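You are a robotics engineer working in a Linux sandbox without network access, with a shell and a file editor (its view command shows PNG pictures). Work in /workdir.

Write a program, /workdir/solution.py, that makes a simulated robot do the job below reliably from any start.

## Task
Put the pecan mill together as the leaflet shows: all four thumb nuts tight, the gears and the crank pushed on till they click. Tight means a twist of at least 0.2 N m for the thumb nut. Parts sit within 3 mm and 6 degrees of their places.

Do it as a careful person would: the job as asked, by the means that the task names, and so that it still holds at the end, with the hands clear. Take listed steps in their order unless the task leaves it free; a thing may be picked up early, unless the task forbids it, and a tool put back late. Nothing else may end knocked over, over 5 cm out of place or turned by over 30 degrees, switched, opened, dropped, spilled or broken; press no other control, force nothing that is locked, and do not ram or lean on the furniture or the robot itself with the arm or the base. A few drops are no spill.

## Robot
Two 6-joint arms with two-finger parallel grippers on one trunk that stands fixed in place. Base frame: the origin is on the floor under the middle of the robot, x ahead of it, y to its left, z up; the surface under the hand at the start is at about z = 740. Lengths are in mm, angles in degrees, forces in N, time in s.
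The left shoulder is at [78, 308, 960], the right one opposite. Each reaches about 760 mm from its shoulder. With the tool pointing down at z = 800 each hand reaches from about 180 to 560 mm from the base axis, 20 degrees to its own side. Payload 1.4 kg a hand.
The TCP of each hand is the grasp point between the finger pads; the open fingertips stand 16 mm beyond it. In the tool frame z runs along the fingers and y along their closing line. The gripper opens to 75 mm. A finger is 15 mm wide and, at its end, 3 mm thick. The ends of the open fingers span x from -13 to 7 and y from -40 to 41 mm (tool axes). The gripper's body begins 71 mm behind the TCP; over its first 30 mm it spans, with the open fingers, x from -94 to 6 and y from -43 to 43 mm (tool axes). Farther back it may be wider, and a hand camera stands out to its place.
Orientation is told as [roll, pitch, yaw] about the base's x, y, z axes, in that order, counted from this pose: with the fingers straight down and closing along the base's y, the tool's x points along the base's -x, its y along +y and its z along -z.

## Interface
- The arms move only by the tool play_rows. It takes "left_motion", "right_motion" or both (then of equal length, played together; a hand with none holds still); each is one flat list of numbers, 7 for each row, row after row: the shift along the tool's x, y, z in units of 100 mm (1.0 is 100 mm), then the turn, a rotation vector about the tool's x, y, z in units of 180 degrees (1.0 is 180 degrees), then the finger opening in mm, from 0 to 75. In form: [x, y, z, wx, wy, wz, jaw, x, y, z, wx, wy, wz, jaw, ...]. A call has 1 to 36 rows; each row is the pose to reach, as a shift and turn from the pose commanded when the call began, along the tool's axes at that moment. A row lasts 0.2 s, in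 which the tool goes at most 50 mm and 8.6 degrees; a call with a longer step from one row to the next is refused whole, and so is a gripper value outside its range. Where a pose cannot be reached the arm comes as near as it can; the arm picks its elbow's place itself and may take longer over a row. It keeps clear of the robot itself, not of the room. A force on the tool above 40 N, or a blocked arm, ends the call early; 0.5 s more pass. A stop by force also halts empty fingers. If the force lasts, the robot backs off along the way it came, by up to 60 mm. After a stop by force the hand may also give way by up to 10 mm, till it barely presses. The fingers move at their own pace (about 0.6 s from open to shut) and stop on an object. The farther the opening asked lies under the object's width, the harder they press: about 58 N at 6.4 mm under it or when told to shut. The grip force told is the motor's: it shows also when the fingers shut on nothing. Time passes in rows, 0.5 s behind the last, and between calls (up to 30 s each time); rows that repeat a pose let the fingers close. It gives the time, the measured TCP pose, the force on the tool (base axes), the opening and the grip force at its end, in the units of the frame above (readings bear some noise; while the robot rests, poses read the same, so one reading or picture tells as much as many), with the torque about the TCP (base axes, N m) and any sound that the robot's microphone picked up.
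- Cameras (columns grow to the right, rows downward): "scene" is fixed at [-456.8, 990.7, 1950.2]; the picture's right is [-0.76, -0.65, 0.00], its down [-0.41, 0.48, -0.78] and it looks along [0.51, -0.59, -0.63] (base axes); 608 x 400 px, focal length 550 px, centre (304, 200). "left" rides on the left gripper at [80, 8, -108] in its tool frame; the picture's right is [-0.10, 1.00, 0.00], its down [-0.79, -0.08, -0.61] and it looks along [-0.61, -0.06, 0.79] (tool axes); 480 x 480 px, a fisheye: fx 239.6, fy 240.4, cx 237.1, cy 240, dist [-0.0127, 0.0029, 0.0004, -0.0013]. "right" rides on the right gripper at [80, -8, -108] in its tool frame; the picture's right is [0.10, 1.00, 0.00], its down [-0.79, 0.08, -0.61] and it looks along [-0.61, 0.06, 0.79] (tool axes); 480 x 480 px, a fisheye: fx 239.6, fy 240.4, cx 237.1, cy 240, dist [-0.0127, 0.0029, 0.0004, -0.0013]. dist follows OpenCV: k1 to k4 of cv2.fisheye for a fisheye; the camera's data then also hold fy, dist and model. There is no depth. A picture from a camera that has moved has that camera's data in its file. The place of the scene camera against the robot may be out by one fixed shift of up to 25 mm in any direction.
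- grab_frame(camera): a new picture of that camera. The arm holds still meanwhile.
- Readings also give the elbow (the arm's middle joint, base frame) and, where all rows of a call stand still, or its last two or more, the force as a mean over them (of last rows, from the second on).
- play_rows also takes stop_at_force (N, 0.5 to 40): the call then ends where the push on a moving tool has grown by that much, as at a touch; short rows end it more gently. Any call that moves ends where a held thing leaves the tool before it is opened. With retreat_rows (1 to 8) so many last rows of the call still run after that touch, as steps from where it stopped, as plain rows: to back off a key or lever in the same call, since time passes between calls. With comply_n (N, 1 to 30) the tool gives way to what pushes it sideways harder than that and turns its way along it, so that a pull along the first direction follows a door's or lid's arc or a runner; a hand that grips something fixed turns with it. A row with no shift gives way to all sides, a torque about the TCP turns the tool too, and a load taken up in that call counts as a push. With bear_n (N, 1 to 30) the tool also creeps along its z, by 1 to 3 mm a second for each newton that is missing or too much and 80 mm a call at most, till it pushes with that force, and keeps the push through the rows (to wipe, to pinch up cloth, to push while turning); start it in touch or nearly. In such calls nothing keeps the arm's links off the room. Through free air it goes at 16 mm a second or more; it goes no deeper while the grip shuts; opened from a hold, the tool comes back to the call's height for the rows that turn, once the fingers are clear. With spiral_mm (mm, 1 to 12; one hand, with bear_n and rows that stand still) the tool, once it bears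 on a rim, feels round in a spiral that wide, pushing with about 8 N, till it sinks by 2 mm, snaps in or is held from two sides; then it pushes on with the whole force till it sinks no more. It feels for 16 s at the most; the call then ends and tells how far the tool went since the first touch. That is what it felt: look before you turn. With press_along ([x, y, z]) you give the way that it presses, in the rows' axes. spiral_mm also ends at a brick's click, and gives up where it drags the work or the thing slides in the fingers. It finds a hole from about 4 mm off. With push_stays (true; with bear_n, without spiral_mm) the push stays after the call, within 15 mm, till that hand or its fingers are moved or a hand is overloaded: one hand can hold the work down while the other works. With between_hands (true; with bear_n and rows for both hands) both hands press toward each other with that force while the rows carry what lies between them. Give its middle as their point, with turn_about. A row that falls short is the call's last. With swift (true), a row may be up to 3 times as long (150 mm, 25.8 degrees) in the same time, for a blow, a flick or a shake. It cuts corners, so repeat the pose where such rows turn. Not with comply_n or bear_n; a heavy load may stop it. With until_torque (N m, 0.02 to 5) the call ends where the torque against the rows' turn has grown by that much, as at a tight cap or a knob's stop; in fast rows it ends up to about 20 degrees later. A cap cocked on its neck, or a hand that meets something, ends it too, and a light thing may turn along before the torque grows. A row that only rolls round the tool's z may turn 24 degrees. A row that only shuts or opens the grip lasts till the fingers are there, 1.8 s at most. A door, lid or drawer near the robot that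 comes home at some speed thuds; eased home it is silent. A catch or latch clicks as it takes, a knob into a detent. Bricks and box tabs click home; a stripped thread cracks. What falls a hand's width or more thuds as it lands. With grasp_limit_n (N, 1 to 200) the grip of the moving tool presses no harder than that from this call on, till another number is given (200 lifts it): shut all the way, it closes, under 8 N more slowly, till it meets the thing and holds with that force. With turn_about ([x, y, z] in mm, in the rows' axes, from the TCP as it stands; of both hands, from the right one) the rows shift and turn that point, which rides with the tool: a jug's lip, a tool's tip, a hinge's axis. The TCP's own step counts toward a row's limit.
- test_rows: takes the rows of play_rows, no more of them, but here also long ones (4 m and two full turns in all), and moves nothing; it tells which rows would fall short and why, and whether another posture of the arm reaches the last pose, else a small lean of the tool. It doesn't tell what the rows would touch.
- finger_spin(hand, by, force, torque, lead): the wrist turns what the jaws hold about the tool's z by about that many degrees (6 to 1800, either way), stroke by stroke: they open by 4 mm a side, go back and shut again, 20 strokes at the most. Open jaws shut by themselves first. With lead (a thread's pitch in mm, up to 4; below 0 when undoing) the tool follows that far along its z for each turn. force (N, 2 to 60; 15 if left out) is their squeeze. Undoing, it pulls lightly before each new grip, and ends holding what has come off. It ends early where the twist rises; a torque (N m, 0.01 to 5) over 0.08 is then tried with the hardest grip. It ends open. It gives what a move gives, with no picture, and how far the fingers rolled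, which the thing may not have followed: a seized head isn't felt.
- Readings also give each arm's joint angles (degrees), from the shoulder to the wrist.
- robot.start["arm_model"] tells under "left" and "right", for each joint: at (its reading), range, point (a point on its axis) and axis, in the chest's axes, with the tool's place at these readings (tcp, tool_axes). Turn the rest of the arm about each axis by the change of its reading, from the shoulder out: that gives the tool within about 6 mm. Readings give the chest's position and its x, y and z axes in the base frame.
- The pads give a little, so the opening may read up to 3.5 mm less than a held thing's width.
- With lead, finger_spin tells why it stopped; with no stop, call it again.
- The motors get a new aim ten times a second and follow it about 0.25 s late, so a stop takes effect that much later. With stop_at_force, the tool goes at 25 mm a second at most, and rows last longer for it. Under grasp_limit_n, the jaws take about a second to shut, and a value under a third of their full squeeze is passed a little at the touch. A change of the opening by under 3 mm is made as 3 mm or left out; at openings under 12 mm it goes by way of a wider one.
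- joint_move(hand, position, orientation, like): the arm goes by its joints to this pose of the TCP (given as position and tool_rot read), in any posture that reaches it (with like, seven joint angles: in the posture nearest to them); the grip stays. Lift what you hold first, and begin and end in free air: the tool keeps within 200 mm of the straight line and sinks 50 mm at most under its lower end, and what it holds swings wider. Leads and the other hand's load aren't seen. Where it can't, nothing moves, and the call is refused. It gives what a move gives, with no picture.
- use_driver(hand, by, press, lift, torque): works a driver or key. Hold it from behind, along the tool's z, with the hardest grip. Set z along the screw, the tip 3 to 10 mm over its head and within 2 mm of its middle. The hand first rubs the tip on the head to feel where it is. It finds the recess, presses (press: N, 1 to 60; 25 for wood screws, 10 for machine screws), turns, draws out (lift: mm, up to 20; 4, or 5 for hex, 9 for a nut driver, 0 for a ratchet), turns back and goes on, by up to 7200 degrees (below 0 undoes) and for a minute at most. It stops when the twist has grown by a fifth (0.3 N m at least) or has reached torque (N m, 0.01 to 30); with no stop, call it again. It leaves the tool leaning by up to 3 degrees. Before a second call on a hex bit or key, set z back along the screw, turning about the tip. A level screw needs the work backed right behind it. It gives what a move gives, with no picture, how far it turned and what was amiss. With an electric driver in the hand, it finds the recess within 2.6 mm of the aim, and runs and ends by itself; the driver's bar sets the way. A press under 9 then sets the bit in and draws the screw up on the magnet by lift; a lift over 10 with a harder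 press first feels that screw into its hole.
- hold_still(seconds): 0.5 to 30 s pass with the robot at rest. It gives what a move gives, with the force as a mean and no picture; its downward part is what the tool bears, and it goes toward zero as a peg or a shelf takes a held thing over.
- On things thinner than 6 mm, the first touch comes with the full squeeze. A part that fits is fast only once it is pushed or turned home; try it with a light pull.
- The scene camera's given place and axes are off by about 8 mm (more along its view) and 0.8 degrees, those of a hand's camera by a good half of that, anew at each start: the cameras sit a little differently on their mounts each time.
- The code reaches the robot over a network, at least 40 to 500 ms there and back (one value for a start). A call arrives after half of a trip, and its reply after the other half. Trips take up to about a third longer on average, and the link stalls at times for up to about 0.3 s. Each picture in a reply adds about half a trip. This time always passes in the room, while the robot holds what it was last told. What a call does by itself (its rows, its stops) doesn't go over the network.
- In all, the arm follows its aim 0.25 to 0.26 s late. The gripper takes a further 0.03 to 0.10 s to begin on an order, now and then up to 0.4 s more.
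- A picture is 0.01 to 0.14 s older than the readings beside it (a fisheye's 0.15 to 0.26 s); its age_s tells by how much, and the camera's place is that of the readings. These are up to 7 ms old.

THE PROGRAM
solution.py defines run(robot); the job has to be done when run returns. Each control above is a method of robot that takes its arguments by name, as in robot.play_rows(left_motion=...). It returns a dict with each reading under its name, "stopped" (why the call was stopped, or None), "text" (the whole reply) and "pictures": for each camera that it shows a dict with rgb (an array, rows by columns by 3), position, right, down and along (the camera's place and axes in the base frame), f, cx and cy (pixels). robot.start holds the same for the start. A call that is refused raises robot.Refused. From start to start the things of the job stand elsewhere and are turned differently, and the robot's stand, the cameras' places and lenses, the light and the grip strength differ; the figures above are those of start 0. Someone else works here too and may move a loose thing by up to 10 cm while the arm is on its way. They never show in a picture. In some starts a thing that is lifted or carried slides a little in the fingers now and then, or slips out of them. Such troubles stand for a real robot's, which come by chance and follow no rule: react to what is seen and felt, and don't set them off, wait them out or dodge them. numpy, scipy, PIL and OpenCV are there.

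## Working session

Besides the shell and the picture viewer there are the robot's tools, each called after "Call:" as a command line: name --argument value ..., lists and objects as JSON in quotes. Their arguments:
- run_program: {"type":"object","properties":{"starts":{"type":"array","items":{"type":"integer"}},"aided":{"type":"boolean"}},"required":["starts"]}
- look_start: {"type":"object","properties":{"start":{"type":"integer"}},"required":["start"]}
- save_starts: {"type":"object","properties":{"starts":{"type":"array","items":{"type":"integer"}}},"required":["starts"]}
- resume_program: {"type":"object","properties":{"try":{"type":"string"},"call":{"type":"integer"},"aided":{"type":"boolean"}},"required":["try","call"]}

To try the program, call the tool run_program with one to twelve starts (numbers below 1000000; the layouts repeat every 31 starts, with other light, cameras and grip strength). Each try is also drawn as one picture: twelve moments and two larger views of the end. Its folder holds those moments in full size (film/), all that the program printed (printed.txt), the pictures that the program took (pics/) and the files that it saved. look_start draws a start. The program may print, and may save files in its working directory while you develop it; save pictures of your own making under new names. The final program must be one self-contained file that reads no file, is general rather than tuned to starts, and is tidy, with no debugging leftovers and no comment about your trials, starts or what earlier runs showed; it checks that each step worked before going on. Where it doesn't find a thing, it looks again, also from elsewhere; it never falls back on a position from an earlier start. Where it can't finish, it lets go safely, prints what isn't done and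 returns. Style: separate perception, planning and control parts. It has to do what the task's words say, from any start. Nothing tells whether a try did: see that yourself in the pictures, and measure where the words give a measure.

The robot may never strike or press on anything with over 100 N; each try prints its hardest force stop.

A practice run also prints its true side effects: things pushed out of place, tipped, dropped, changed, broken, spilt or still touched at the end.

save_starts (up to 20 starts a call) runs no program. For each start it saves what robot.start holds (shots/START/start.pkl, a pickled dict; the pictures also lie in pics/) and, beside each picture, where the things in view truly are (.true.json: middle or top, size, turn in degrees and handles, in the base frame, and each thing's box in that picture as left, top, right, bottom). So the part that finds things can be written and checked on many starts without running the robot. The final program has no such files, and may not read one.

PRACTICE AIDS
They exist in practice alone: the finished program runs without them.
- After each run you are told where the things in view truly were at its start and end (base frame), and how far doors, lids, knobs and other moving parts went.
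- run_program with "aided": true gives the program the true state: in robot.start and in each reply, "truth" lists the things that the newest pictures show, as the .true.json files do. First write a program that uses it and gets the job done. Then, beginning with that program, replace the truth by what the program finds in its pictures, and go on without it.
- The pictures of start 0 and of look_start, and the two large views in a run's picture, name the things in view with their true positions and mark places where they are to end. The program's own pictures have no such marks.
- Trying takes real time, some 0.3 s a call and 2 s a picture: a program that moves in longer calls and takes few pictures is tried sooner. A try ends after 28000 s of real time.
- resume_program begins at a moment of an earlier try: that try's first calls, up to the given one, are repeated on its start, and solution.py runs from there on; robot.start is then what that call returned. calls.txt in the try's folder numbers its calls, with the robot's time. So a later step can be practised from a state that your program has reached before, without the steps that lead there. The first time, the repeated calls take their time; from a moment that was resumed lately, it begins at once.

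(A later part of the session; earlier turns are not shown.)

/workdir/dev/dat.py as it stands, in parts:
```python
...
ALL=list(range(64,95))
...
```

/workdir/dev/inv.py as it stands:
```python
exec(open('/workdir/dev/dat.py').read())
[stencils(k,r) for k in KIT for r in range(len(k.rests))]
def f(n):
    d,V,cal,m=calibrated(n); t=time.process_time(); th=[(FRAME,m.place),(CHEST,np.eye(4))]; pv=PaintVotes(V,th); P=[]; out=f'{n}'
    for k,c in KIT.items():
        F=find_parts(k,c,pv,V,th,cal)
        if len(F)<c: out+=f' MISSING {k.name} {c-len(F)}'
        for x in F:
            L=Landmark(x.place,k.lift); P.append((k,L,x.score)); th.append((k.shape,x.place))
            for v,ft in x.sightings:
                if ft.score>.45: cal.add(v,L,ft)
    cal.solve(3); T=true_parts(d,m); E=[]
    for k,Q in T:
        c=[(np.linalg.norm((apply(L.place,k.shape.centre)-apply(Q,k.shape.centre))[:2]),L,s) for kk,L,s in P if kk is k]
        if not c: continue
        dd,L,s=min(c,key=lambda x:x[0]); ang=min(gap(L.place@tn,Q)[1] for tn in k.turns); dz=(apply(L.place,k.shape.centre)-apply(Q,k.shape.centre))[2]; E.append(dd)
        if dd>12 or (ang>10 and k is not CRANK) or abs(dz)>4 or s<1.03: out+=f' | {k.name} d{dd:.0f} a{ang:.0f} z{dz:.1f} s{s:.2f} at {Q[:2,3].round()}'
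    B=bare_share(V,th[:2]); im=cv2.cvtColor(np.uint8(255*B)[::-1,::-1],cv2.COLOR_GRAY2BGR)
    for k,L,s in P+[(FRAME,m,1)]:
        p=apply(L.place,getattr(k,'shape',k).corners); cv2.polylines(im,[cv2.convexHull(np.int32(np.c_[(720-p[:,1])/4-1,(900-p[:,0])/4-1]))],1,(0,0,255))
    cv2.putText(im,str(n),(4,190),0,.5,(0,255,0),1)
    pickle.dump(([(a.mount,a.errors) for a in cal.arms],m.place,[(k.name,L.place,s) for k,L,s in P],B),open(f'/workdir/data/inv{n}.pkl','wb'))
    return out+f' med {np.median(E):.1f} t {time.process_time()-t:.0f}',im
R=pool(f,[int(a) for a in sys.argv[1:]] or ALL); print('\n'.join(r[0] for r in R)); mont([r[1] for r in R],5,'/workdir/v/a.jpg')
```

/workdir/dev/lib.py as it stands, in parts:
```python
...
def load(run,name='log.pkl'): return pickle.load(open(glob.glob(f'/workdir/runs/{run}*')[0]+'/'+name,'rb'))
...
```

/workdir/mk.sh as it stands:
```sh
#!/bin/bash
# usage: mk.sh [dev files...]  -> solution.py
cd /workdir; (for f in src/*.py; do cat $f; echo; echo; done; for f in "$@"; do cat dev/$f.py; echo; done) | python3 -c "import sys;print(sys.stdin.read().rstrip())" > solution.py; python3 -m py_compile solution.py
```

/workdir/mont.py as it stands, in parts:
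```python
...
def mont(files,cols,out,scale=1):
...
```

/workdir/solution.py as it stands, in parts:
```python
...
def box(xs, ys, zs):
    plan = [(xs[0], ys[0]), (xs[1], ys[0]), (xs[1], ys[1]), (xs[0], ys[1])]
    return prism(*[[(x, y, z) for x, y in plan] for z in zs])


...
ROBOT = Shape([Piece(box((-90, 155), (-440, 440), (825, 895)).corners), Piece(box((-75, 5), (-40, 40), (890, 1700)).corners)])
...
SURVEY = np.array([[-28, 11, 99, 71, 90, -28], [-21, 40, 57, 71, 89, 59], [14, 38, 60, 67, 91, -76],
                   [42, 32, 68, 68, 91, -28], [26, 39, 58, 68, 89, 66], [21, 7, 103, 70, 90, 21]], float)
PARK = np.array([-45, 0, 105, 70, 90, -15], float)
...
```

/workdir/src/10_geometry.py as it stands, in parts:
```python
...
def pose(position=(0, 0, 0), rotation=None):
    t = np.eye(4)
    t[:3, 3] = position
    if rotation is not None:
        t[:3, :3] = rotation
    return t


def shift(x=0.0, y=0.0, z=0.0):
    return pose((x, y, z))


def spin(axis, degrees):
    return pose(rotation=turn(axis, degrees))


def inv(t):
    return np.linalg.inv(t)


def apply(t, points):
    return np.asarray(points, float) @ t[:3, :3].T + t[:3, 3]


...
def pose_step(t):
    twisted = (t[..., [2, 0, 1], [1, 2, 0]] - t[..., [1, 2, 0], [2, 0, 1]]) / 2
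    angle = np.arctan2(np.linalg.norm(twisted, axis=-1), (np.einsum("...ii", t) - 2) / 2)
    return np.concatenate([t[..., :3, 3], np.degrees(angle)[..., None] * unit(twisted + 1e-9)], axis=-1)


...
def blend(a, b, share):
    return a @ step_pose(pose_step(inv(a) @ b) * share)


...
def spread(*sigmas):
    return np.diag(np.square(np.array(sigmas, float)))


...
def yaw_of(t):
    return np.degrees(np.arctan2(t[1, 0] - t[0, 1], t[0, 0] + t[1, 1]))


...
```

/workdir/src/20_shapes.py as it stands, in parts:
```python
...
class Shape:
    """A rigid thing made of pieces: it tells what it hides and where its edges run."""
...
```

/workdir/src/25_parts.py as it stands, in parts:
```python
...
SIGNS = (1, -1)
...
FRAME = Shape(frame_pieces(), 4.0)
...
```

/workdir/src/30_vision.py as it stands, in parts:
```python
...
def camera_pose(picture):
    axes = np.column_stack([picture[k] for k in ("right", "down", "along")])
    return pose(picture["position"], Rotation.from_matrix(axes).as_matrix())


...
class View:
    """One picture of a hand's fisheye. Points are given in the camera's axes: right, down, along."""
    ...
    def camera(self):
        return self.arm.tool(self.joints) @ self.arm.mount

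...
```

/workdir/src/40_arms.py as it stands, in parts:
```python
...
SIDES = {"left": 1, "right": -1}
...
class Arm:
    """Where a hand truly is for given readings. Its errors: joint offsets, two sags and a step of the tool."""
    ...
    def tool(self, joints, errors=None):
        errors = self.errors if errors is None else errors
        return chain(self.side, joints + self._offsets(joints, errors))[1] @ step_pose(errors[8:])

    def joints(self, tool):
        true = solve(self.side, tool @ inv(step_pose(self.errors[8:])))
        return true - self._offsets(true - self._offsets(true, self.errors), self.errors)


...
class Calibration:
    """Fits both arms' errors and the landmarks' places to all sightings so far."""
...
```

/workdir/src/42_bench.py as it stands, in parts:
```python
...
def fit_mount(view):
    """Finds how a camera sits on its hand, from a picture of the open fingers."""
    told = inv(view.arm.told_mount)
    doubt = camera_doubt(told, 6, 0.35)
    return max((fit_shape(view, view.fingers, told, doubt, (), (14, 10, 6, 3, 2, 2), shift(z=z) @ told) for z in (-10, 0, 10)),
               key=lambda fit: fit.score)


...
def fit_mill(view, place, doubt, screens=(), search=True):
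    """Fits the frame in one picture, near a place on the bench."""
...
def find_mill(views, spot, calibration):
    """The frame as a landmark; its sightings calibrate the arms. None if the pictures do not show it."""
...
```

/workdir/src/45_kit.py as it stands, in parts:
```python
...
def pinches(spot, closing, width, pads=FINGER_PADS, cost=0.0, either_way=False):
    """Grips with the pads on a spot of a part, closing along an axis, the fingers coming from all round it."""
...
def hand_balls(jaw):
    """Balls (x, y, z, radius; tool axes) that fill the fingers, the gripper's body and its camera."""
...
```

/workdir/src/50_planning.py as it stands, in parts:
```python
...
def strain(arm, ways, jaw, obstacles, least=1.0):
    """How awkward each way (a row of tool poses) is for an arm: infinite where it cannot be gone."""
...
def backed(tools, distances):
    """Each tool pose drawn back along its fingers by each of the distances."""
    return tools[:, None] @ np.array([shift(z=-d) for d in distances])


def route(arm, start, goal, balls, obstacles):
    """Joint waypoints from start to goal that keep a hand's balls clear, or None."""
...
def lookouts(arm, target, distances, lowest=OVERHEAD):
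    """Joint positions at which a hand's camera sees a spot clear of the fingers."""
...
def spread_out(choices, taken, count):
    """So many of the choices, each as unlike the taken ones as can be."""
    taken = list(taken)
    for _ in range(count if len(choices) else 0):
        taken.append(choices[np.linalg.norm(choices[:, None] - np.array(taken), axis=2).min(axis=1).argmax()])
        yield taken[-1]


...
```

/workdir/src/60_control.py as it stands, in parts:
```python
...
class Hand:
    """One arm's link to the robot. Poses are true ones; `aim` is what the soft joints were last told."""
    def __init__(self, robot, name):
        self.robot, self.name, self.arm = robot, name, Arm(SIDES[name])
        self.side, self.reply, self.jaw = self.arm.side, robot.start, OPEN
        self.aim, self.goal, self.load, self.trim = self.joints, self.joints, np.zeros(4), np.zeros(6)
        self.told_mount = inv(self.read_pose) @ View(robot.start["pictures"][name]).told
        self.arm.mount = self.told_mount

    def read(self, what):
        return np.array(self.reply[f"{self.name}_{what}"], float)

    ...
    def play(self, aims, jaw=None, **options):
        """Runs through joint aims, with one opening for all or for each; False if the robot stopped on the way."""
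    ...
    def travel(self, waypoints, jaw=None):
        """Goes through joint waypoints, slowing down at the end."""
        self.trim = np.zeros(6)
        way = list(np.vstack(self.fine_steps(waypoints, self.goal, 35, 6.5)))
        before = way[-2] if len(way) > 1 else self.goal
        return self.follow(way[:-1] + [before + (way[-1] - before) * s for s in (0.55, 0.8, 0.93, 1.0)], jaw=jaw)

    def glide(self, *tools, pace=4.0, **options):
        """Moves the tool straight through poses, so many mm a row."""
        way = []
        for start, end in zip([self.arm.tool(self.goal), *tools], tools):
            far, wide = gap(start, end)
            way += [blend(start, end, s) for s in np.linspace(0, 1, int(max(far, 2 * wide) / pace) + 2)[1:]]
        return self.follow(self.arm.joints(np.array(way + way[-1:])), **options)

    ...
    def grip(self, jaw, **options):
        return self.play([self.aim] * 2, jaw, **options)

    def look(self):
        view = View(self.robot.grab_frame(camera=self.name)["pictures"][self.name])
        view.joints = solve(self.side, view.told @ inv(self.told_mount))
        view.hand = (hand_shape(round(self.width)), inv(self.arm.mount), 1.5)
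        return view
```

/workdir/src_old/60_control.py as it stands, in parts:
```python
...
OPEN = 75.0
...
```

```bash
cd /workdir; for k in 7 8 9 10 11; do echo "--- e$k"; cat dev/e$k.py; done; ls runs | head -50 | tr '\n' ' '
```

```text
--- e7
FK=np.array([0.22,0.72,0.42,0.45,0.48,0.45])
def run(robot):
    h=Hand(robot,'right'); rng=np.random.default_rng(1); log=[]
    V=[(0,1,0),(0,1,1),(.7,1,0),(.7,1,.5),(1.2,1,0),(1.2,1,.3),(.7,2,0),(.7,2,.3),(1.8,1,0),(1.0,2,0)]
    for T in [pose((380,-330,960),R_(0,-15,0)),pose((500,-330,960),R_(0,-40,0)),pose((330,-200,980),R_(0,-10,40)),pose((450,-300,990),R_(-10,-25,80)),pose((400,-400,950),R_(15,-25,-40)),pose((520,-300,980),R_(0,-50,10))]:
        q=h.arm.joints(T)
        if leeway(q)<4: print('skip',q); continue
        for vi,(a,n,ff) in enumerate(V):
          for rep_ in range(2):
            h.travel([q+rng.normal(0,1.5,6),q])
            G=shift(*rng.normal(0,1.5,2),-24)@T
            way=h.arm.joints(np.array([blend(T,G,s) for s in np.linspace(0,1,9)[1:]])); d=way[-1]-h.joints
            lead=ff*FK*np.tanh(d/.3)
            aims=[w+lead+a*SHAKE*(-1)**(k//n) for k,w in enumerate([*way,way[-1],way[-1]])]
            h.play(aims+[way[-1]+lead])
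            log.append((vi,q,d,h.joints-way[-1],h.tool[:3,3]-G[:3,3]))
    pickle.dump((V,log),open('log.pkl','wb'))
    for vi,v in enumerate(V):
        e=np.array([l[4] for l in log if l[0]==vi]); j=np.array([l[3] for l in log if l[0]==vi])
        print(v,'mean',e.mean(0),'rms',np.sqrt((e**2).mean(0)),'joint mean',j.mean(0),'sd',j.std(0))
--- e8
def run(robot):
    x=restore(robot,'012')
    try:
        x.put(x.get('black roller'),ROLLER_SEATS[0],ok=lambda g:g.width>60); x.put(x.get('silver roller'),ROLLER_SEATS[1],ok=lambda g:g.width>60)
        x.put(x.get('blue bearing',0),BLUE_SEATS[1]); 
    finally: save(x)
--- e9
def run(robot):
    x=restore(robot,'019')
    p=x.get('thumb nut',1); seat=NUT_SEATS[2]
    h,g,goal=x.plan(p,seat,ok=lambda g:g.tool[2,2]<-.999); x.go(x.R,x.R.park); x.pick(h,p,g)
    W=x.cal.mill; A=np.arange(-180,180,5.); ok=np.isfinite(strain(h.arm,np.array([W@goal@spin(Z,a)@p.grip for a in A])[:,None],34,x.obs(p))); print(A[ok])
    a0=A[ok].max()-10; a1=max(A[ok].min()+10,a0-120); goal=goal@spin(Z,a0); a1-=a0; a0=0; hover=shift(*seat.lead)@goal
    x.go(h,x.cal.mill@shift(z=10)@hover@p.grip,held=p); W=x.servo(h,p,hover); x.where(h,p,W,goal,'hover')
    def nut(): 
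        t=[t for t in truth(robot,'nut') if t['centre'][2]>800]; print('     nut',[(t['centre'],t['yaw'],t['tilt'],t['foot_top_z']) for t in t])
    for z in (18,15,12,9,6):
        h.glide(W@shift(z=z)@goal@p.grip,pace=2); x.where(h,p,W,goal,z)
    nut(); dz=lambda:(h.tool@inv(p.grip))[2,3]-(W@goal)[2,3]
    x.seek(h,p,W@shift(z=dz())@goal,Z,1.5,4,tw=0); x.where(h,p,W,goal,'seek'); note(h.look(),[],'on'); nut(); z=dz(); pickle.dump((W,goal,z,a1),open('nut.pkl','wb')); save(x)
    for k in range(8):
        P=W@shift(z=z)@goal
        x.stroke(h,p,P,a0,a1,26); x.where(h,p,W,goal,'turned'); nut(); z=dz()
        h.grip(35); P=W@shift(z=z)@goal; x.stroke(h,p,P,a1,a0,35,0); x.where(h,p,W,goal,'back'); h.grip(0); x.where(h,p,W,goal,'shut')
--- e10
def run(robot):
    x=restore(robot,'016'); rng=np.random.default_rng(0)
    try:
        p=x.get('hopper'); seat=HOPPER_SEAT; h,g,goal=x.plan(p,seat); x.go(x.L,x.L.park); x.pick(h,p,g); hover=shift(*seat.lead)@goal
        x.go(h,x.cal.mill@shift(z=12)@hover@p.grip,held=p); W=x.servo(h,p,hover)
        dep=lambda:pose_step(inv(goal)@inv(W)@h.tool@inv(p.grip))
        for k in range(12):
            F,R,tw=[(1,4,1),(2,6,1.5),(3,8,2)][k%3]
            off=flat_pose(*rng.normal(0,1.3,2),rng.normal(0,.5)) if k else np.eye(4)
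            x.inhand(h,p)
            h.glide(W@shift(z=32)@off@goal@p.grip,W@shift(z=19)@off@goal@p.grip,pace=2); print(k,(F,R,tw),pose_step(off)[[0,1,5]],'touch',dep())
            for j in range(3):
                x.seek(h,p,W@shift(z=19)@off@goal,Z,F,R,tw=tw,phase=2*j); d=dep(); print('    seek',d,*odd(h))
                if d[2]<17.5: break
            if d[2]<17.5:
                h.glide(W@shift(z=8)@goal@p.grip,pace=2); d=dep(); print('    down',d)
            if k<11: h.glide(W@shift(z=32)@goal@p.grip,pace=2)
        h.glide(W@goal@p.grip,pace=2); h.glide(W@goal@p.grip,force=-2*Z); x.where(h,p,W,goal,'push'); h.load*=0; h.glide(h.tool); x.release(h,p,seat,g.width)
    finally: save(x)
--- e11
def run(robot):
    x=restore(robot,'021'); W,goal,z,_=pickle.load(open('/workdir/runs/021_start28/nut.pkl','rb')); h=x.L; p=x.get('thumb nut',1)
    def nut(): 
        t=[t for t in truth(robot,'nut') if t['centre'][2]>800]; print('      ',[(t['centre'],t['yaw'],t['foot_top_z']) for t in t])
    P=h.tool@inv(p.grip); P[:3,:3]=(W@goal)[:3,:3]; P[:2,3]=(P[:2,3]+(W@goal)[:2,3])/2; z0=P[2,3]; tot=0; S=65
    def stroke(jaw,S,z,**o):
        T=lambda a:shift(z=z)@P@spin(Z,a)@p.grip; n=int(S/7.5)+1; A=np.linspace(0,-S,n+1)
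        ang=[A[-1],*A[::-1][1:],0,0,*A[1:],A[-1]]; jaws=[34]*(n+2)+[jaw]*(n+2)
        ang=np.array(ang)+5; ang[0]=h.last
        q=h.arm.joints(np.array([T(a) for a in ang])); h.last=ang[-1]; q[0]=h.goal
        h.follow(q,jaw=jaws,**o)
        d=pose_step(inv(T(ang[-1])@inv(p.grip))@h.tool@inv(p.grip)); print(round(h.reply['time']),jaw,'miss',d,'F',h.read('force'),'T',h.read('wrist_torque'),'w',h.width,h.read('gripper_force'),*odd(h)); return d
    h.last=0
    for k in range(60):
        d=stroke(23.5,S,-min(8,tot/360)); tot+=S
        if k%5==0: nut()
        if abs(h.read('wrist_torque')[2])>.15: break
    nut(); pickle.dump((W,goal,z,_),open('nut.pkl','wb')); save(x)
    for jaw in (24.5,24,23.5,23,22,21,20,0):
        stroke(jaw,15,-min(8,tot/360)); nut()
002_start1 004_start14 005_start14 006_start28 007_start28 008_start28 008_start34 009_start28 010_start28 011_start28 012_start28 013_start14 013_start28 014_start28 015_start28 016_start28 017_start28 018_start28 019_start28 020_start28 021_start28 022_start28 023_start28 024_start28 025_start28 026_start62 026_start63 027_start64 027_start65 027_start66 027_start67 027_start68 027_start69 027_start70 027_start71 027_start72 027_start73 027_start74 027_start75 028_start76 028_start77 028_start78 028_start79 028_start80 028_start81 028_start82 028_start83 028_start84 028_start85 028_start86 
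```

```bash
cd /workdir; python3 - <<'E'
import re
s=open('src/60_control.py').read()
s=s.replace('''        self.robot, self.name, self.arm = robot, name, Arm(SIDES[name])
        self.side, self.reply, self.jaw = self.arm.side, robot.start, OPEN
        self.aim, self.goal, self.load, self.trim = self.joints, self.joints, np.zeros(4), np.zeros(6)
        self.told_mount = inv(self.read_pose) @ View(robot.start["pictures"][name]).told
        self.arm.mount = self.told_mount
''','''        self.robot, self.name, self.side, self.reply, self.jaw = robot, name, SIDES[name], robot.start, OPEN
        self.aim, self.goal, self.load, self.trim = self.joints, self.joints, np.zeros(4), np.zeros(6)
        self.arm = Arm(self.side, inv(self.read_pose) @ camera_pose(robot.start["pictures"][name]))
''')
s=s[:s.index('    def look(self):')]+'''    def look(self):
        return View(self.robot.grab_frame(camera=self.name)["pictures"][self.name], self.arm, self.width)
'''
open('src/60_control.py','w').write(s)
E
cat > dev/p1.py <<'E'
exec(open('/workdir/dev/dat.py').read())
ims=[]
K={k.name:k for k in KIT}
for n in ALL:
    A,M,P,B=pickle.load(open(f'/workdir/data/inv{n}.pkl','rb'))
    im=cv2.cvtColor(np.uint8(255*B)[::-1,::-1],cv2.COLOR_GRAY2BGR)
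    for k,pl in [(K[a].shape,b) for a,b,c in P]+[(FRAME,M)]:
        p=apply(pl,k.corners); cv2.fillPoly(im,[cv2.convexHull(np.int32(np.c_[(720-p[:,1])/4-1,(900-p[:,0])/4-1]))],(0,0,255) if k is FRAME else (255,120,0))
    p=apply(M,[(0,0,0),(0,-170,0)]); cv2.polylines(im,[np.int32(np.c_[(720-p[:,1])/4-1,(900-p[:,0])/4-1])],0,(0,200,0),2)
    cv2.putText(im,f'{n} {M[0,3]:.0f} {M[1,3]:.0f} {yaw_of(M):.0f}',(4,190),0,.5,(0,160,255),2); ims.append(im)
mont(ims,5,'/workdir/v/a.jpg')
E
python3 dev/p1.py
```

```text
(no output)
```

View /workdir/v/a.jpg

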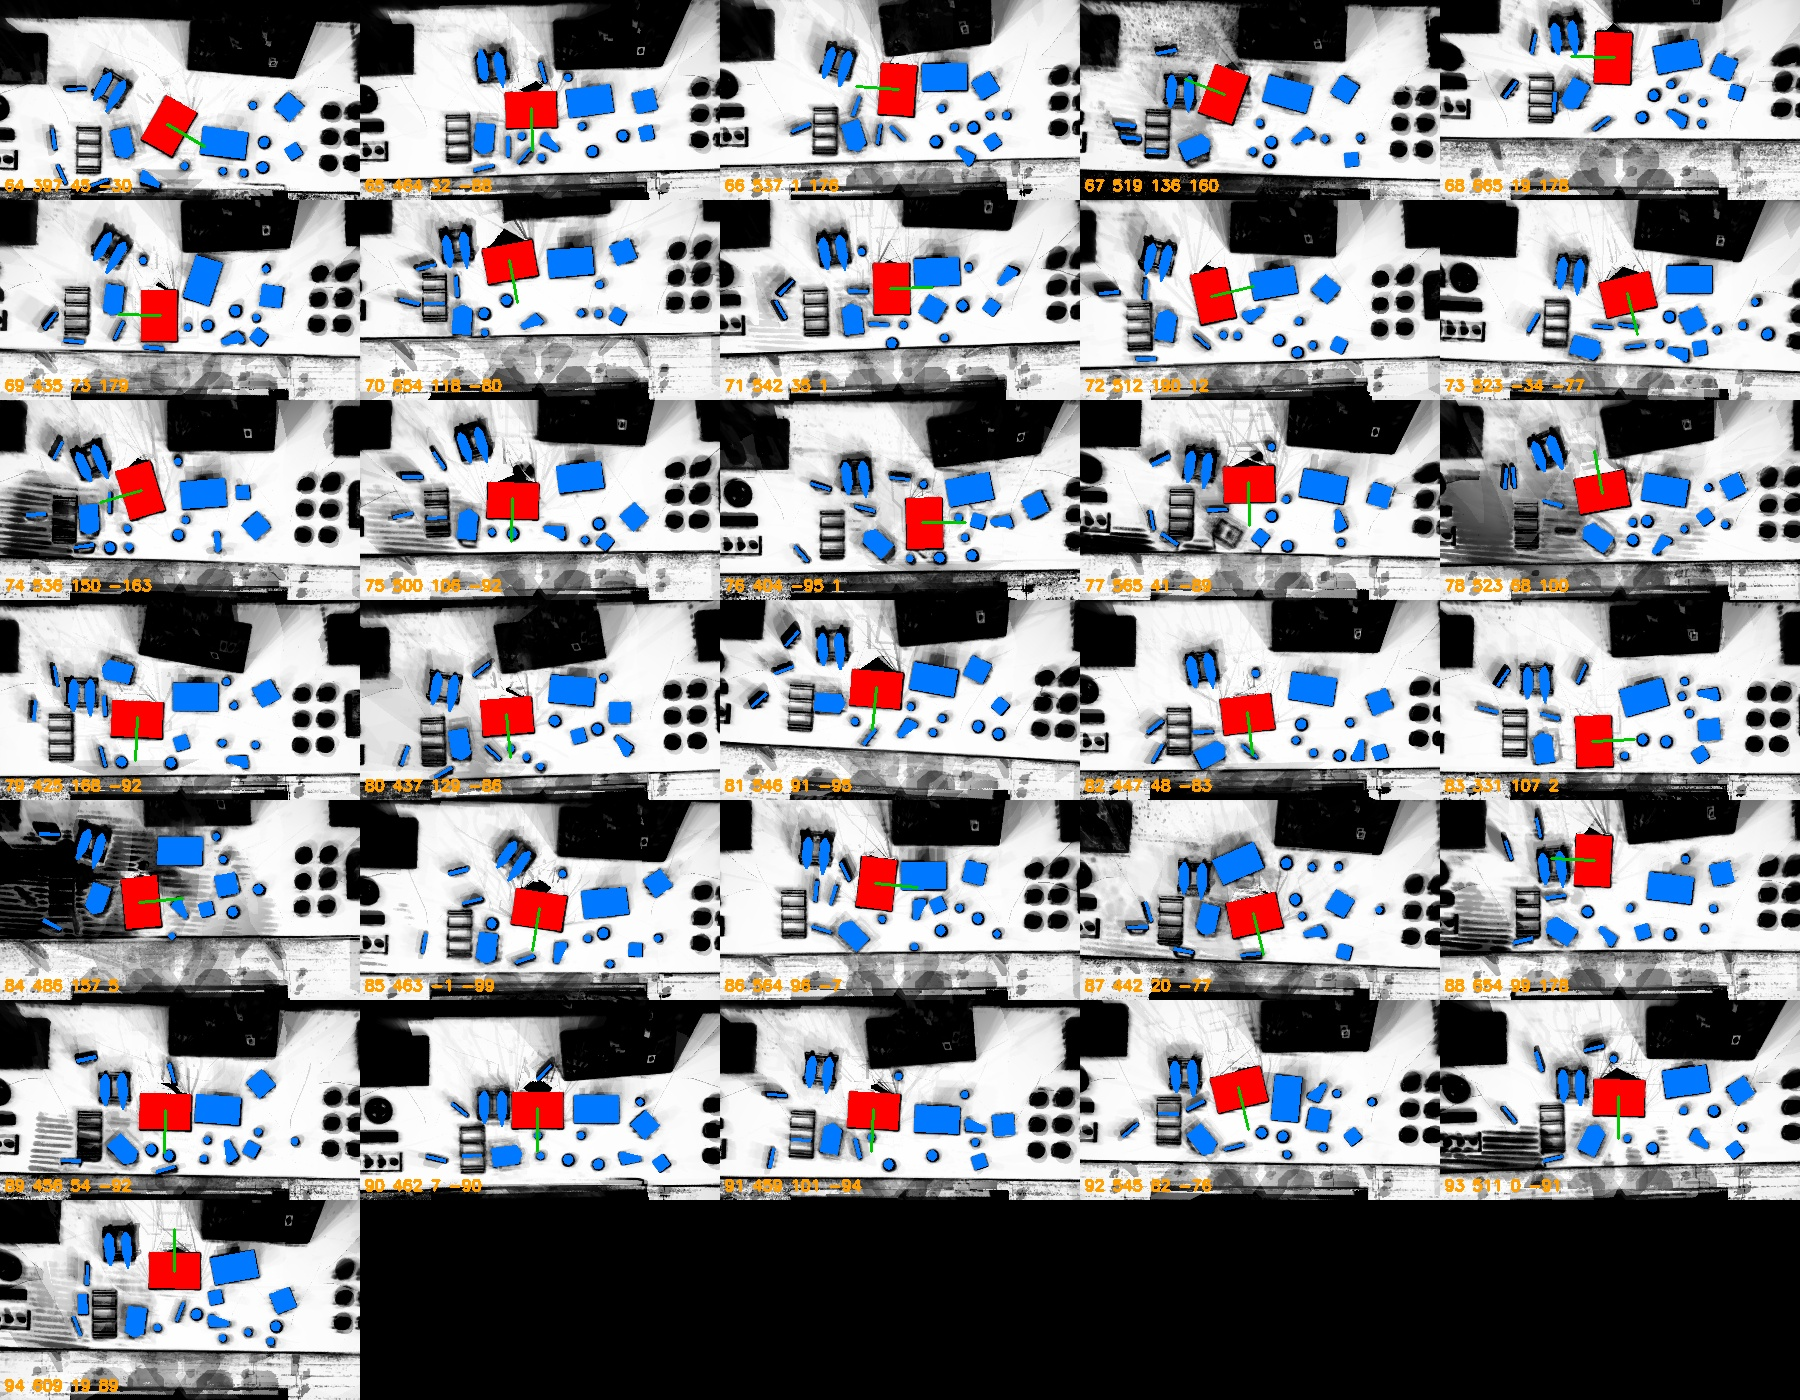

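```bash
cd /workdir; cat > dev/z.py <<'E'
import pickle,time
np.set_printoptions(precision=2,suppress=True,linewidth=200)
def R_(roll,pitch,yaw): return Rotation.from_euler('xyz',[roll,pitch,yaw],degrees=True).as_matrix()*(-1,1,-1)
def odd(h): return [l for l in h.reply['text'].split('\n') if not l.startswith(('left_','right_','time','chest')) and 'joints allow' not in l]
def rep(h,tag=''):
    print(tag,h.name,h.reply['time'],'off',pose_step(inv(h.arm.tool(h.goal))@h.tool),'F',h.reply.get(h.name+'_mean force',h.read('force')),h.read('wrist_torque'),'w',h.width,*odd(h))
def truth(robot,name=None,camera='scene'):
    t=robot.grab_frame(camera=camera)['truth']; t=t['things'] if isinstance(t,dict) else t
    return [x for x in t if name is None or name in x['name']]
E
cat > dev/e14.py <<'E'
def run(robot):
    L,R=Hand(robot,'left'),Hand(robot,'right'); cal=Calibration([L.arm,R.arm]); V=[]
    tr=lambda tag:print('   ',tag,[(t['centre'],t['yaw'],t['tilt'],t['foot_top_z']) for t in truth(robot,'mill frame',h.name)])
    f=[t for t in robot.start['truth'] if 'mill frame' in t['name']][0] if not isinstance(robot.start['truth'],dict) else [t for t in robot.start['truth']['things'] if 'mill frame' in t['name']][0]
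    high=[(ROBOT,np.eye(4)),(Shape([box((-500,1500),(-900,900),(700,925))]),np.eye(4))]
    for h in (L,R):
        h.travel([PARK]); h.arm.mount=inv(fit_mount(h.look()).place)
        for q in spread_out(lookouts(h.arm,np.r_[f['centre'][:2],830],(250,300,360)),SURVEY,3):
            h.travel(route(h.arm,h.goal,q,hand_balls(75),high)); V.append(h.look())
        h.travel(route(h.arm,h.goal,PARK,hand_balls(75),high))
    m=find_mill(V,np.r_[f['centre'][:2],740],cal); W=m.place; print(W[:3,3],yaw_of(W)); obs=[(ROBOT,np.eye(4)),(FRAME,W)]
    G=[g for i in SIGNS for g in pinches((i*47,0,135),X,6,((-3,0,0),),either_way=True)]; best=(np.inf,)
    D=shift(x=-100); D2=pose((D@W)[:3,3])@spin(Z,-40)@inv(pose(W[:3,3]))
    for hh in (L,R):
        T=W@np.array([g.tool for g in G]); s=strain(hh.arm,backed(T,(0,20,50)),22,obs)+strain(hh.arm,np.stack([D@T,D2@T],1),22,obs[:1])
        if s.min()<best[0]: best=(s.min(),hh,T[s.argmin()])
    _,h,T=best; print(best)
    h.travel(route(h.arm,h.goal,h.arm.joints(T@shift(z=-50)),hand_balls(22),obs),22); v=h.look(); ft=fit_mill(v,W,spread(4,4,4,1,1,1)); print(ft.score); W2=v.camera@ft.place; T=W2@inv(W)@T
    h.glide(T,pace=4); rep(h,'at'); tr('0'); h.grip(0); rep(h,'grip'); tr('grip'); T=h.tool
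    for F in (0,5,10,15,20):
        h.glide(shift(z=4)@T,force=F*Z); h.play([h.aim]*4); rep(h,F); tr(F)
    h.glide(T); rep(h,'down'); tr('down')
    for k in (.25,.5,.75,1):
        h.glide(shift(x=-100*k)@T,pace=4,force=5*Z); rep(h,k); tr(k)
    for k in (.5,1):
        h.glide(blend(D@T,D2@T,k),pace=4,force=5*Z); rep(h,k); tr(k)
    h.glide(h.tool); h.grip(22); tr('open'); h.glide(h.tool@shift(z=-50)); tr('off')
E
./mk.sh z e14
```

```text
(no output)
```

Call:
run_program --starts '[93]' --aided true

```text
start 93: the program ran to its end; ended at 117 s after 58 calls; force stops 0; side effects: none; picture: runs/030_start93/film.png
truly, at the start (base frame, mm): mill frame middle [518.0, -6.0, 824.0], turned -93.0 degrees; catch box middle [355.0, 104.0, 762.0], turned 64.0 degrees; white bearing middle [284.0, 263.0, 752.0], turned -79.0 degrees; blue bearing middle [719.0, 88.0, 757.0], turned 103.0 degrees; white bearing middle [464.0, 430.0, 752.0], turned -142.0 degrees; blue bearing middle [670.0, 309.0, 757.0], turned -163.0 degrees; black roller middle [571.0, 215.0, 769.0], turned -90.0 degrees; silver roller middle [563.0, 147.0, 769.0], turned -90.0 degrees; hopper middle [577.0, -276.0, 770.0], turned -83.0 degrees; finger guard middle [300.0, -464.0, 762.0], turned -144.0 degrees; hopper lid middle [534.0, -494.0, 758.0], turned -57.0 degrees; black gear middle [316.0, -135.0, 750.0], turned -157.0 degrees; brass gear middle [457.0, -384.0, 750.0], turned 122.0 degrees; crank middle [349.0, -328.0, 751.0], turned 116.0 degrees; thumb nut middle [674.0, 11.0, 748.0], turned 155.0 degrees; thumb nut middle [356.0, -35.0, 748.0], turned 56.0 degrees
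truly, at the end (base frame, mm): mill frame middle [453.0, -8.0, 824.0], turned -125.0 degrees; catch box middle [353.0, 105.0, 762.0], turned 65.0 degrees; white bearing middle [284.0, 263.0, 752.0], turned -79.0 degrees; blue bearing middle [719.0, 88.0, 757.0], turned 103.0 degrees; white bearing middle [464.0, 430.0, 752.0], turned -142.0 degrees; blue bearing middle [670.0, 309.0, 757.0], turned -163.0 degrees; black roller middle [571.0, 215.0, 769.0], turned -90.0 degrees; silver roller middle [563.0, 147.0, 769.0], turned -90.0 degrees; hopper middle [577.0, -276.0, 770.0], turned -83.0 degrees; finger guard middle [300.0, -464.0, 762.0], turned -144.0 degrees; hopper lid middle [534.0, -494.0, 758.0], turned -57.0 degrees; black gear middle [316.0, -135.0, 750.0], turned -157.0 degrees; brass gear middle [457.0, -384.0, 750.0], turned 122.0 degrees; crank middle [349.0, -328.0, 751.0], turned 116.0 degrees; thumb nut middle [674.0, 11.0, 748.0], turned 155.0 degrees; thumb nut middle [340.0, -24.0, 748.0], turned 64.0 degrees
    [ -0.5 ,   0.  ,  -0.87, 873.5 ],
       [  0.  ,   0.  ,   0.  ,   1.  ]]))
0.7296319250836559
at left 70.7 off [ 0.75 -1.32 -1.75  0.09  0.27  0.21] F [-1.4  0.7  0. ] [ 0.03 -0.01  0.02] w 22.2
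    0 [([518.0, -6.0, 824.0], -93.0, 0, [740.0, 909.0])]
grip left 72.5 off [ 0.56  2.3  -1.58 -0.39  0.51 -0.36] F [-4.17, 2.96, 2.66] [-0.61 -0.6   0.08] w 5.9
    grip [([518.0, -6.0, 824.0], -93.0, 0, [740.0, 909.0])]
0 left 75.7 off [ 1.05  0.59  2.51 -0.    0.04 -0.26] F [-0.47, 0.69, -2.43] [-0.34 -0.52 -0.17] w 5.9
    0 [([518.0, -6.0, 824.0], -93.0, 0, [740.0, 909.0])]
5 left 78.8 off [ 0.45 -0.55  0.96 -0.03 -0.22  0.08] F [-2.3, 2.34, -9.6] [-0.44 -0.56 -0.11] w 5.9
    5 [([518.0, -6.0, 824.0], -93.0, 0, [740.0, 909.0])]
10 left 82.0 off [-1.74  1.12  0.11 -0.1  -0.45 -0.1 ] F [-2.6, 1.7, -13.08] [-0.26 -0.48 -0.13] w 5.9
    10 [([518.0, -6.0, 825.0], -93.0, 0, [740.0, 909.0])]
15 left 85.1 off [-2.51 -0.58 -0.91 -0.08 -0.67  0.1 ] F [-2.41, 1.95, -14.56] [-0.06 -0.16 -0.11] w 5.9
    15 [([518.0, -6.0, 825.0], -93.0, 0, [740.0, 909.0])]
20 left 88.2 off [-5.2   0.62 -1.81 -0.19 -0.95  0.16] F [-1.52, 0.59, -17.37] [ 0.23  0.32 -0.07] w 5.9
    20 [([518.0, -6.0, 825.0], -93.0, 0, [740.0, 910.0])]
down left 90.3 off [ 0.65 -1.38 -0.17  0.23  0.28 -0.09] F [ 0.7 -0.3  2.3] [-0.13  0.11 -0.16] w 5.9
    down [([518.0, -6.0, 824.0], -93.0, 0, [740.0, 909.0])]
0.25 left 93.1 off [-18.9   -0.24   7.01  -0.1   -3.78  -1.14] F [ 7.9 -1.7 -5.8] [ 0.06  0.49 -0.05] w 5.9
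    0.25 [([516.0, -4.0, 825.0], -91.0, 0, [740.0, 910.0])]
0.5 left 95.8 off [-31.49   1.25   9.99  -0.39  -6.85  -2.54] F [10.  -3.5 -6. ] [0.56 0.22 0.23] w 5.9
    0.5 [([508.0, -1.0, 828.0], -90.0, 3, [740.0, 916.0])]
0.75 left 98.5 off [-35.75   6.12  12.36  -1.89  -7.36  -4.66] F [ 9.3 -1.6 -7. ] [0.27 0.05 0.39] w 5.9
    0.75 [([491.0, 5.0, 828.0], -87.0, 3, [740.0, 916.0])]
1 left 101.2 off [-38.9    8.75  13.17  -2.23  -7.97  -5.35] F [ 9.  -0.8 -7.5] [0.19 0.01 0.47] w 5.9
    1 [([471.0, 9.0, 829.0], -86.0, 3, [740.0, 917.0])]
0.5 left 104.8 off [-26.94  14.93  11.76  -3.68  -6.19  -7.51] F [  6.3  -1.  -10.5] [-0.13 -0.04  1.1 ] w 6.2
    0.5 [([461.0, -2.0, 825.0], -103.0, 0, [740.0, 909.0])]
1 left 108.3 off [-19.07  15.16   7.02  -3.52  -4.86  -6.45] F [ 5.9 -3.6 -8.5] [-0.23  0.15  1.  ] w 6.6
    1 [([454.0, -8.0, 825.0], -124.0, 0, [740.0, 910.0])]
    open [([453.0, -8.0, 824.0], -125.0, 0, [740.0, 909.0])]
    off [([453.0, -8.0, 824.0], -125.0, 0, [740.0, 909.0])]
```

```bash
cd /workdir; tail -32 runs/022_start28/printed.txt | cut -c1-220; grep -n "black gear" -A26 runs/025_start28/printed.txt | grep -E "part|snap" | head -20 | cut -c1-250
```

```text
   start 611.6 [([416.0, 78.0, 909.0], 151.0, [901.0, 918.0])]
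   (1.5, 9, 1, 12) 616.4 [([416.0, 78.0, 909.0], 146.0, [901.0, 918.0])]
   (1.5, 9, 1, 12) 620.0 [([416.0, 78.0, 909.0], 138.0, [901.0, 918.0])]
   (3, 9, 1, 12) 623.5 [([416.0, 78.0, 909.0], 133.0, [901.0, 918.0])]
   (3, 9, 1, 12) 627.0 [([416.0, 78.0, 909.0], 129.0, [901.0, 918.0])]
   (3, 13, 1, 12) 630.5 [([416.0, 78.0, 909.0], 117.0, [901.0, 918.0])]
   (3, 13, 1, 12) 634.1 [([416.0, 78.0, 909.0], 103.0, [901.0, 918.0])]
   (3, 12, 1, 8) 636.8 [([416.0, 78.0, 909.0], 88.0, [901.0, 918.0])]
   (3, 12, 2, 8) 641.1 [([416.0, 78.0, 909.0], 67.0, [901.0, 918.0])]
   (2, 12, 2, 8) 645.6 [([416.0, 78.0, 909.0], 41.0, [901.0, 918.0])]
   (4, 12, 2, 8) 650.0 [([416.0, 78.0, 909.0], 29.0, [901.0, 918.0])]
   (3, 12, 2, 6) 653.5 [([416.0, 78.0, 909.0], 20.0, [901.0, 918.0])]
17-  part hover [-0.03 -0.03 26.44  0.25 -0.04 -0.05]  right 741.8 off [-0.43 -0.14  0.07] dq [-0.26  0.72 -0.85 -0.95 -0.14 -0.57] F [-0.5 -1.5  1.4] [-0.02  0.   -0.01] w 19.2 58.5
18-  part touch [-0.58 -0.21 16.86  0.01 -0.02  0.22]  right 743.9 off [-0.86 -0.54 -0.27] dq [-0.39  0.58 -0.79 -1.05 -0.55 -0.58] F [-0.9 -0.8 -0.3] [ 0.02  0.03 -0.05] w 19.2 58.1
19-  part seek [ 1.12 -1.61 14.24 -0.27 -0.15 -0.49]  right 751.4 off [ 2.58 -0.39  1.8 ] dq [ 0.04 -0.8  -0.22  0.09  1.33 -0.24] F [ 0.8  0.8 -1.3] [0.03 0.04 0.03] w 19.2 57.5
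20-  part seek [ 0.4  -2.01  9.35 -0.84  0.21 -0.43]  right 759.1 off [ 4.83 -0.91  1.53] dq [-0.21 -1.2  -0.49 -0.35 -0.03  0.34] F [-0.5 -0.2 -1.1] [ 0.   -0.03  0.04] w 19.0 57.5
22-  part 3 [-0.66 -1.69  2.44 -0.49  0.11 -0.36]  right 761.5 off [ 2.86 -1.54  0.62] dq [-0.59  0.36 -1.1  -1.53  0.48 -0.55] F [-3.11, -1.19, 0.02] [ 0.01 -0.05  0.  ] w 19.0 58.3
23-  part 5 [-1.28 -1.05  1.74 -0.15 -0.12  0.49]  right 763.4 off [-1.78 -1.56 -0.25] dq [-1.69  0.48 -1.69 -1.93  0.7  -0.33] F [-7.94, -1.72, 0.63] [ 0.04 -0.05 -0.1 ] w 19.0 57.6
24-  part 7 [-0.77 -1.03  1.27 -0.25  0.11  0.22]  right 765.3 off [-1.29 -1.12  0.13] dq [-2.12  0.4  -1.62 -3.25  1.3   0.08] F [-9.7, -1.55, 0.68] [ 0.01 -0.02 -0.08] w 19.0 58.2
25-  part 9 [-0.99 -1.18  0.77 -0.29  0.12  0.46]  right 767.2 off [-0.8  -1.35  0.08] dq [-2.55  0.23 -1.72 -5.07  1.85 -0.62] F [-12.16, -2.1, 0.59] [ 0.02  0.03 -0.09] w 19.0 58.5
26-  part 10 [-0.86 -1.35  0.67 -0.27  0.16  0.42]  right 769.1 off [-0.7  -1.38  0.3 ] dq [-2.76 -0.45 -1.39 -5.58  2.22 -0.23] F [-11.84, -0.43, 0.04] [ 0.01  0.07 -0.09] w 19.0 57.8
27-  part 11 [-1.09 -1.24  0.44 -0.28  0.15  0.44]  right 771.0 off [-0.47 -1.46  0.06] dq [-2.96  0.16 -1.51 -5.89  2.54 -0.16] F [-12.66, -0.62, 1.06] [-0.03  0.02 -0.08] w 19.0 58.0
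28-  part 12 [-0.42 -1.4   0.41 -0.31  0.12  0.2 ]  right 772.8 off [-0.44 -1.12  0.63] dq [-3.2  -0.49 -1.67 -6.2   2.9  -0.27] F [-12.72, 0.6, 0.07] [-0.01  0.06 -0.06] w 19.0 58.2
29-  part 13 [-0.86 -1.21 -0.13 -0.22  0.07  0.39]  right 774.7 off [ 0.1  -1.33  0.2 ] dq [-3.34  0.08 -1.76 -6.49  3.32 -0.43] F [-14.04, -0.72, 0.35] [ 0.    0.06 -0.04] w 19.0 58.0
30-  part 14 [-0.72 -1.3  -0.23 -0.33  0.16  0.14]  right 776.6 off [ 0.2  -1.26  0.36] dq [-3.35 -0.64 -1.88 -6.91  3.61  0.2 ] F [-13.85, 0.18, 0.1] [-0.02  0.08 -0.02] w 19.0 58.4
49-  part hover [ 0.08  0.77 65.16  0.23 -0.09  0.31]  right 825.0 off [-0.63  0.02  0.18] dq [-0.21 -0.96  0.64 -0.85 -0.09 -0.14] F [ 1.5  1.3 -0.6] [0.   0.03 0.01] w 12.5 57.6
50-  part 0.75 [-0.74  0.92 47.96  0.03 -0.   -0.25]  right 827.1 off [-0.91 -0.72 -0.78] dq [-0.06 -0.67 -0.1  -0.47  0.38  0.25] F [2.  0.9 2. ] [-0.01  0.02  0.02] w 12.5 57.7
51-  part 0.5 [ 0.18  1.05 32.24  0.12 -0.1   0.34]  right 829.1 off [-0.98  0.12 -0.25] dq [-0.05 -0.74  0.14 -0.48 -0.16 -0.14] F [1.7 2.  0.8] [-0.01  0.02  0.  ] w 12.5 57.6
52-  part 0.25 [-0.24  0.46 17.47 -0.13  0.01 -0.39]  right 831.2 off [-0.53 -0.21  1.22] dq [-0.13 -0.86  0.65 -0.97  0.18  0.09] F [1.1 0.9 0.2] [-0.03  0.03 -0.03] w 12.5 58.2
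53-  part 0 [-0.05  0.69  2.71  0.28 -0.05  0.16]  right 833.3 off [-0.52 -0.08  2.73] dq [-0.2   0.36  1.37 -1.61 -0.14 -0.28] F [-0.4  0.   1.1] [-0.12 -0.01 -0.03] w 12.5 58.3
54-  part push [ 0.08  0.89  2.64  0.18 -0.06  0.07]  right 834.4 off [-0.77  0.06  2.65] dq [-0.04  0.79  1.84 -0.38  0.22  0.49] F [-1.   0.8  3.7] [-0.05 -0.06  0.  ] w 12.5 57.7
```

```bash
cd /workdir; grep -v "^ *\[(" runs/023_start28/printed.txt | tail -16 | cut -c1-200;  grep "^ *\[(" runs/023_start28/printed.txt | tail -10 | cut -c1-100; grep -n "snap" runs/02[45]*/printed.txt | cut -c1-260
```

```text
915 23.5 miss [ 3.48 -7.76 -1.23 -1.53 -0.14 16.7 ] F [-0.6  1.  -0.5] T [0.02 0.   0.  ] w 23.8 0.1 stopped in row 21 (left hand): the held thing left the tool; the commanded pose is now the measured
920 23.5 miss [ 1.07 -5.82 -1.27 -1.02 -0.01  2.81] F [-1.4  2.6 -0.5] T [-0.01  0.01  0.01] w 22.8 2.2 stopped in row 23 (left hand): the held thing left the tool; the commanded pose is now the measu
926 23.5 miss [ 2.61 -5.64 -1.1  -1.06 -0.28 11.01] F [-0.2  3.1  0.6] T [0.02 0.   0.  ] w 23.6 0.8 stopped in row 20 (left hand): the held thing left the tool; the commanded pose is now the measured
931 23.5 miss [ 3.97 -6.29 -1.34 -0.94 -0.45 19.11] F [-0.2  2.4 -1. ] T [0.02 0.03 0.03] w 22.6 0.3 stopped in row 20 (left hand): the held thing left the tool; the commanded pose is now the measured
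937 23.5 miss [ 3.37 -8.4  -0.86 -1.55 -0.22 17.2 ] F [ 0.1 -0.4  0.1] T [0.   0.01 0.03] w 22.4 0.0 stopped in row 21 (left hand): the held thing left the tool; the commanded pose is now the measured
942 23.5 miss [ 2.04 -6.02 -1.63 -0.99 -0.08  7.61] F [-1.4  1.6 -1.2] T [ 0.01 -0.01  0.02] w 22.6 1.4 stopped in row 23 (left hand): the held thing left the tool; the commanded pose is now the measu
948 23.5 miss [ 1.06 -6.69 -1.04 -1.29  0.22  3.61] F [-0.5  0.3 -0.3] T [ 0.04 -0.01 -0.04] w 23.4 0.4 stopped in row 21 (left hand): the held thing left the tool; the commanded pose is now the measu
953 23.5 miss [ 3.11 -6.35 -2.05 -0.77 -0.23 15.11] F [-1.3  0.7 -0.9] T [ 0.04  0.   -0.01] w 22.4 0.7 stopped in row 20 (left hand): the held thing left the tool; the commanded pose is now the measu
957 24.5 miss [ 2.15 -1.87 -1.85 -0.18 -0.68  0.84] F [-2.3  0.7  0.5] T [0.01 0.03 0.12] w 25.8 7.6
961 24 miss [ 2.58 -2.81 -1.14 -0.18 -0.71  1.14] F [-1.   1.1  0. ] T [0.05 0.08 0.15] w 25.5 9.1
965 23.5 miss [ 2.03 -1.76 -0.75  0.01 -0.74  1.45] F [-1.5  0.   0.2] T [0.05 0.06 0.22] w 25.5 16.3
968 23 miss [ 2.23 -1.51 -0.67 -0.   -0.95  1.94] F [-0.4  0.1 -0.2] T [0.16 0.14 0.21] w 25.3 20.2
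972 22 miss [ 2.16 -1.8  -1.28  0.09 -0.75  2.25] F [-0.8  1.3 -0.4] T [0.01 0.16 0.31] w 24.9 25.3
975 21 miss [ 2.35 -1.16 -0.77  0.27 -1.05  2.75] F [-2.  -1.2 -0.2] T [0.13 0.25 0.42] w 24.3 28.9
978 20 miss [ 1.99 -1.52 -1.28  0.07 -1.06  2.84] F [ 0.  -0.5 -0.1] T [0.19 0.12 0.39] w 24.3 31.3
982 0 miss [ 2.07 -0.95 -0.97  0.07 -1.06  3.24] F [-1.  -0.2  0.2] T [0.18 0.37 0.4 ] w 23.8 58.1
       [([414.0, 77.0, 903.0], 150.0, [895.0, 912.0])]
       [([414.0, 77.0, 903.0], 150.0, [895.0, 912.0])]
       [([414.0, 77.0, 903.0], 150.0, [895.0, 912.0])]
       [([414.0, 77.0, 903.0], 150.0, [895.0, 912.0])]
       [([414.0, 77.0, 903.0], 149.0, [895.0, 912.0])]
       [([414.0, 77.0, 903.0], 149.0, [895.0, 912.0])]
       [([414.0, 77.0, 903.0], 148.0, [895.0, 912.0])]
       [([414.0, 77.0, 903.0], 143.0, [895.0, 912.0])]
       [([414.0, 77.0, 903.0], 143.0, [895.0, 912.0])]
       [([414.0, 77.0, 903.0], 141.0, [895.0, 912.0])]
runs/024_start28/printed.txt:65:  part 12 [ 1.3  -1.47  6.97 -0.78 -0.15  0.49]  right 683.6 off [-4.59  1.28 -1.27] dq [-3.41 -0.1  -3.06 -6.37  3.04  0.17] F [-17.14, -1.12, -0.03] [ 0.05 -0.04 -0.03] w 19.9 58.1 heard: snap
```

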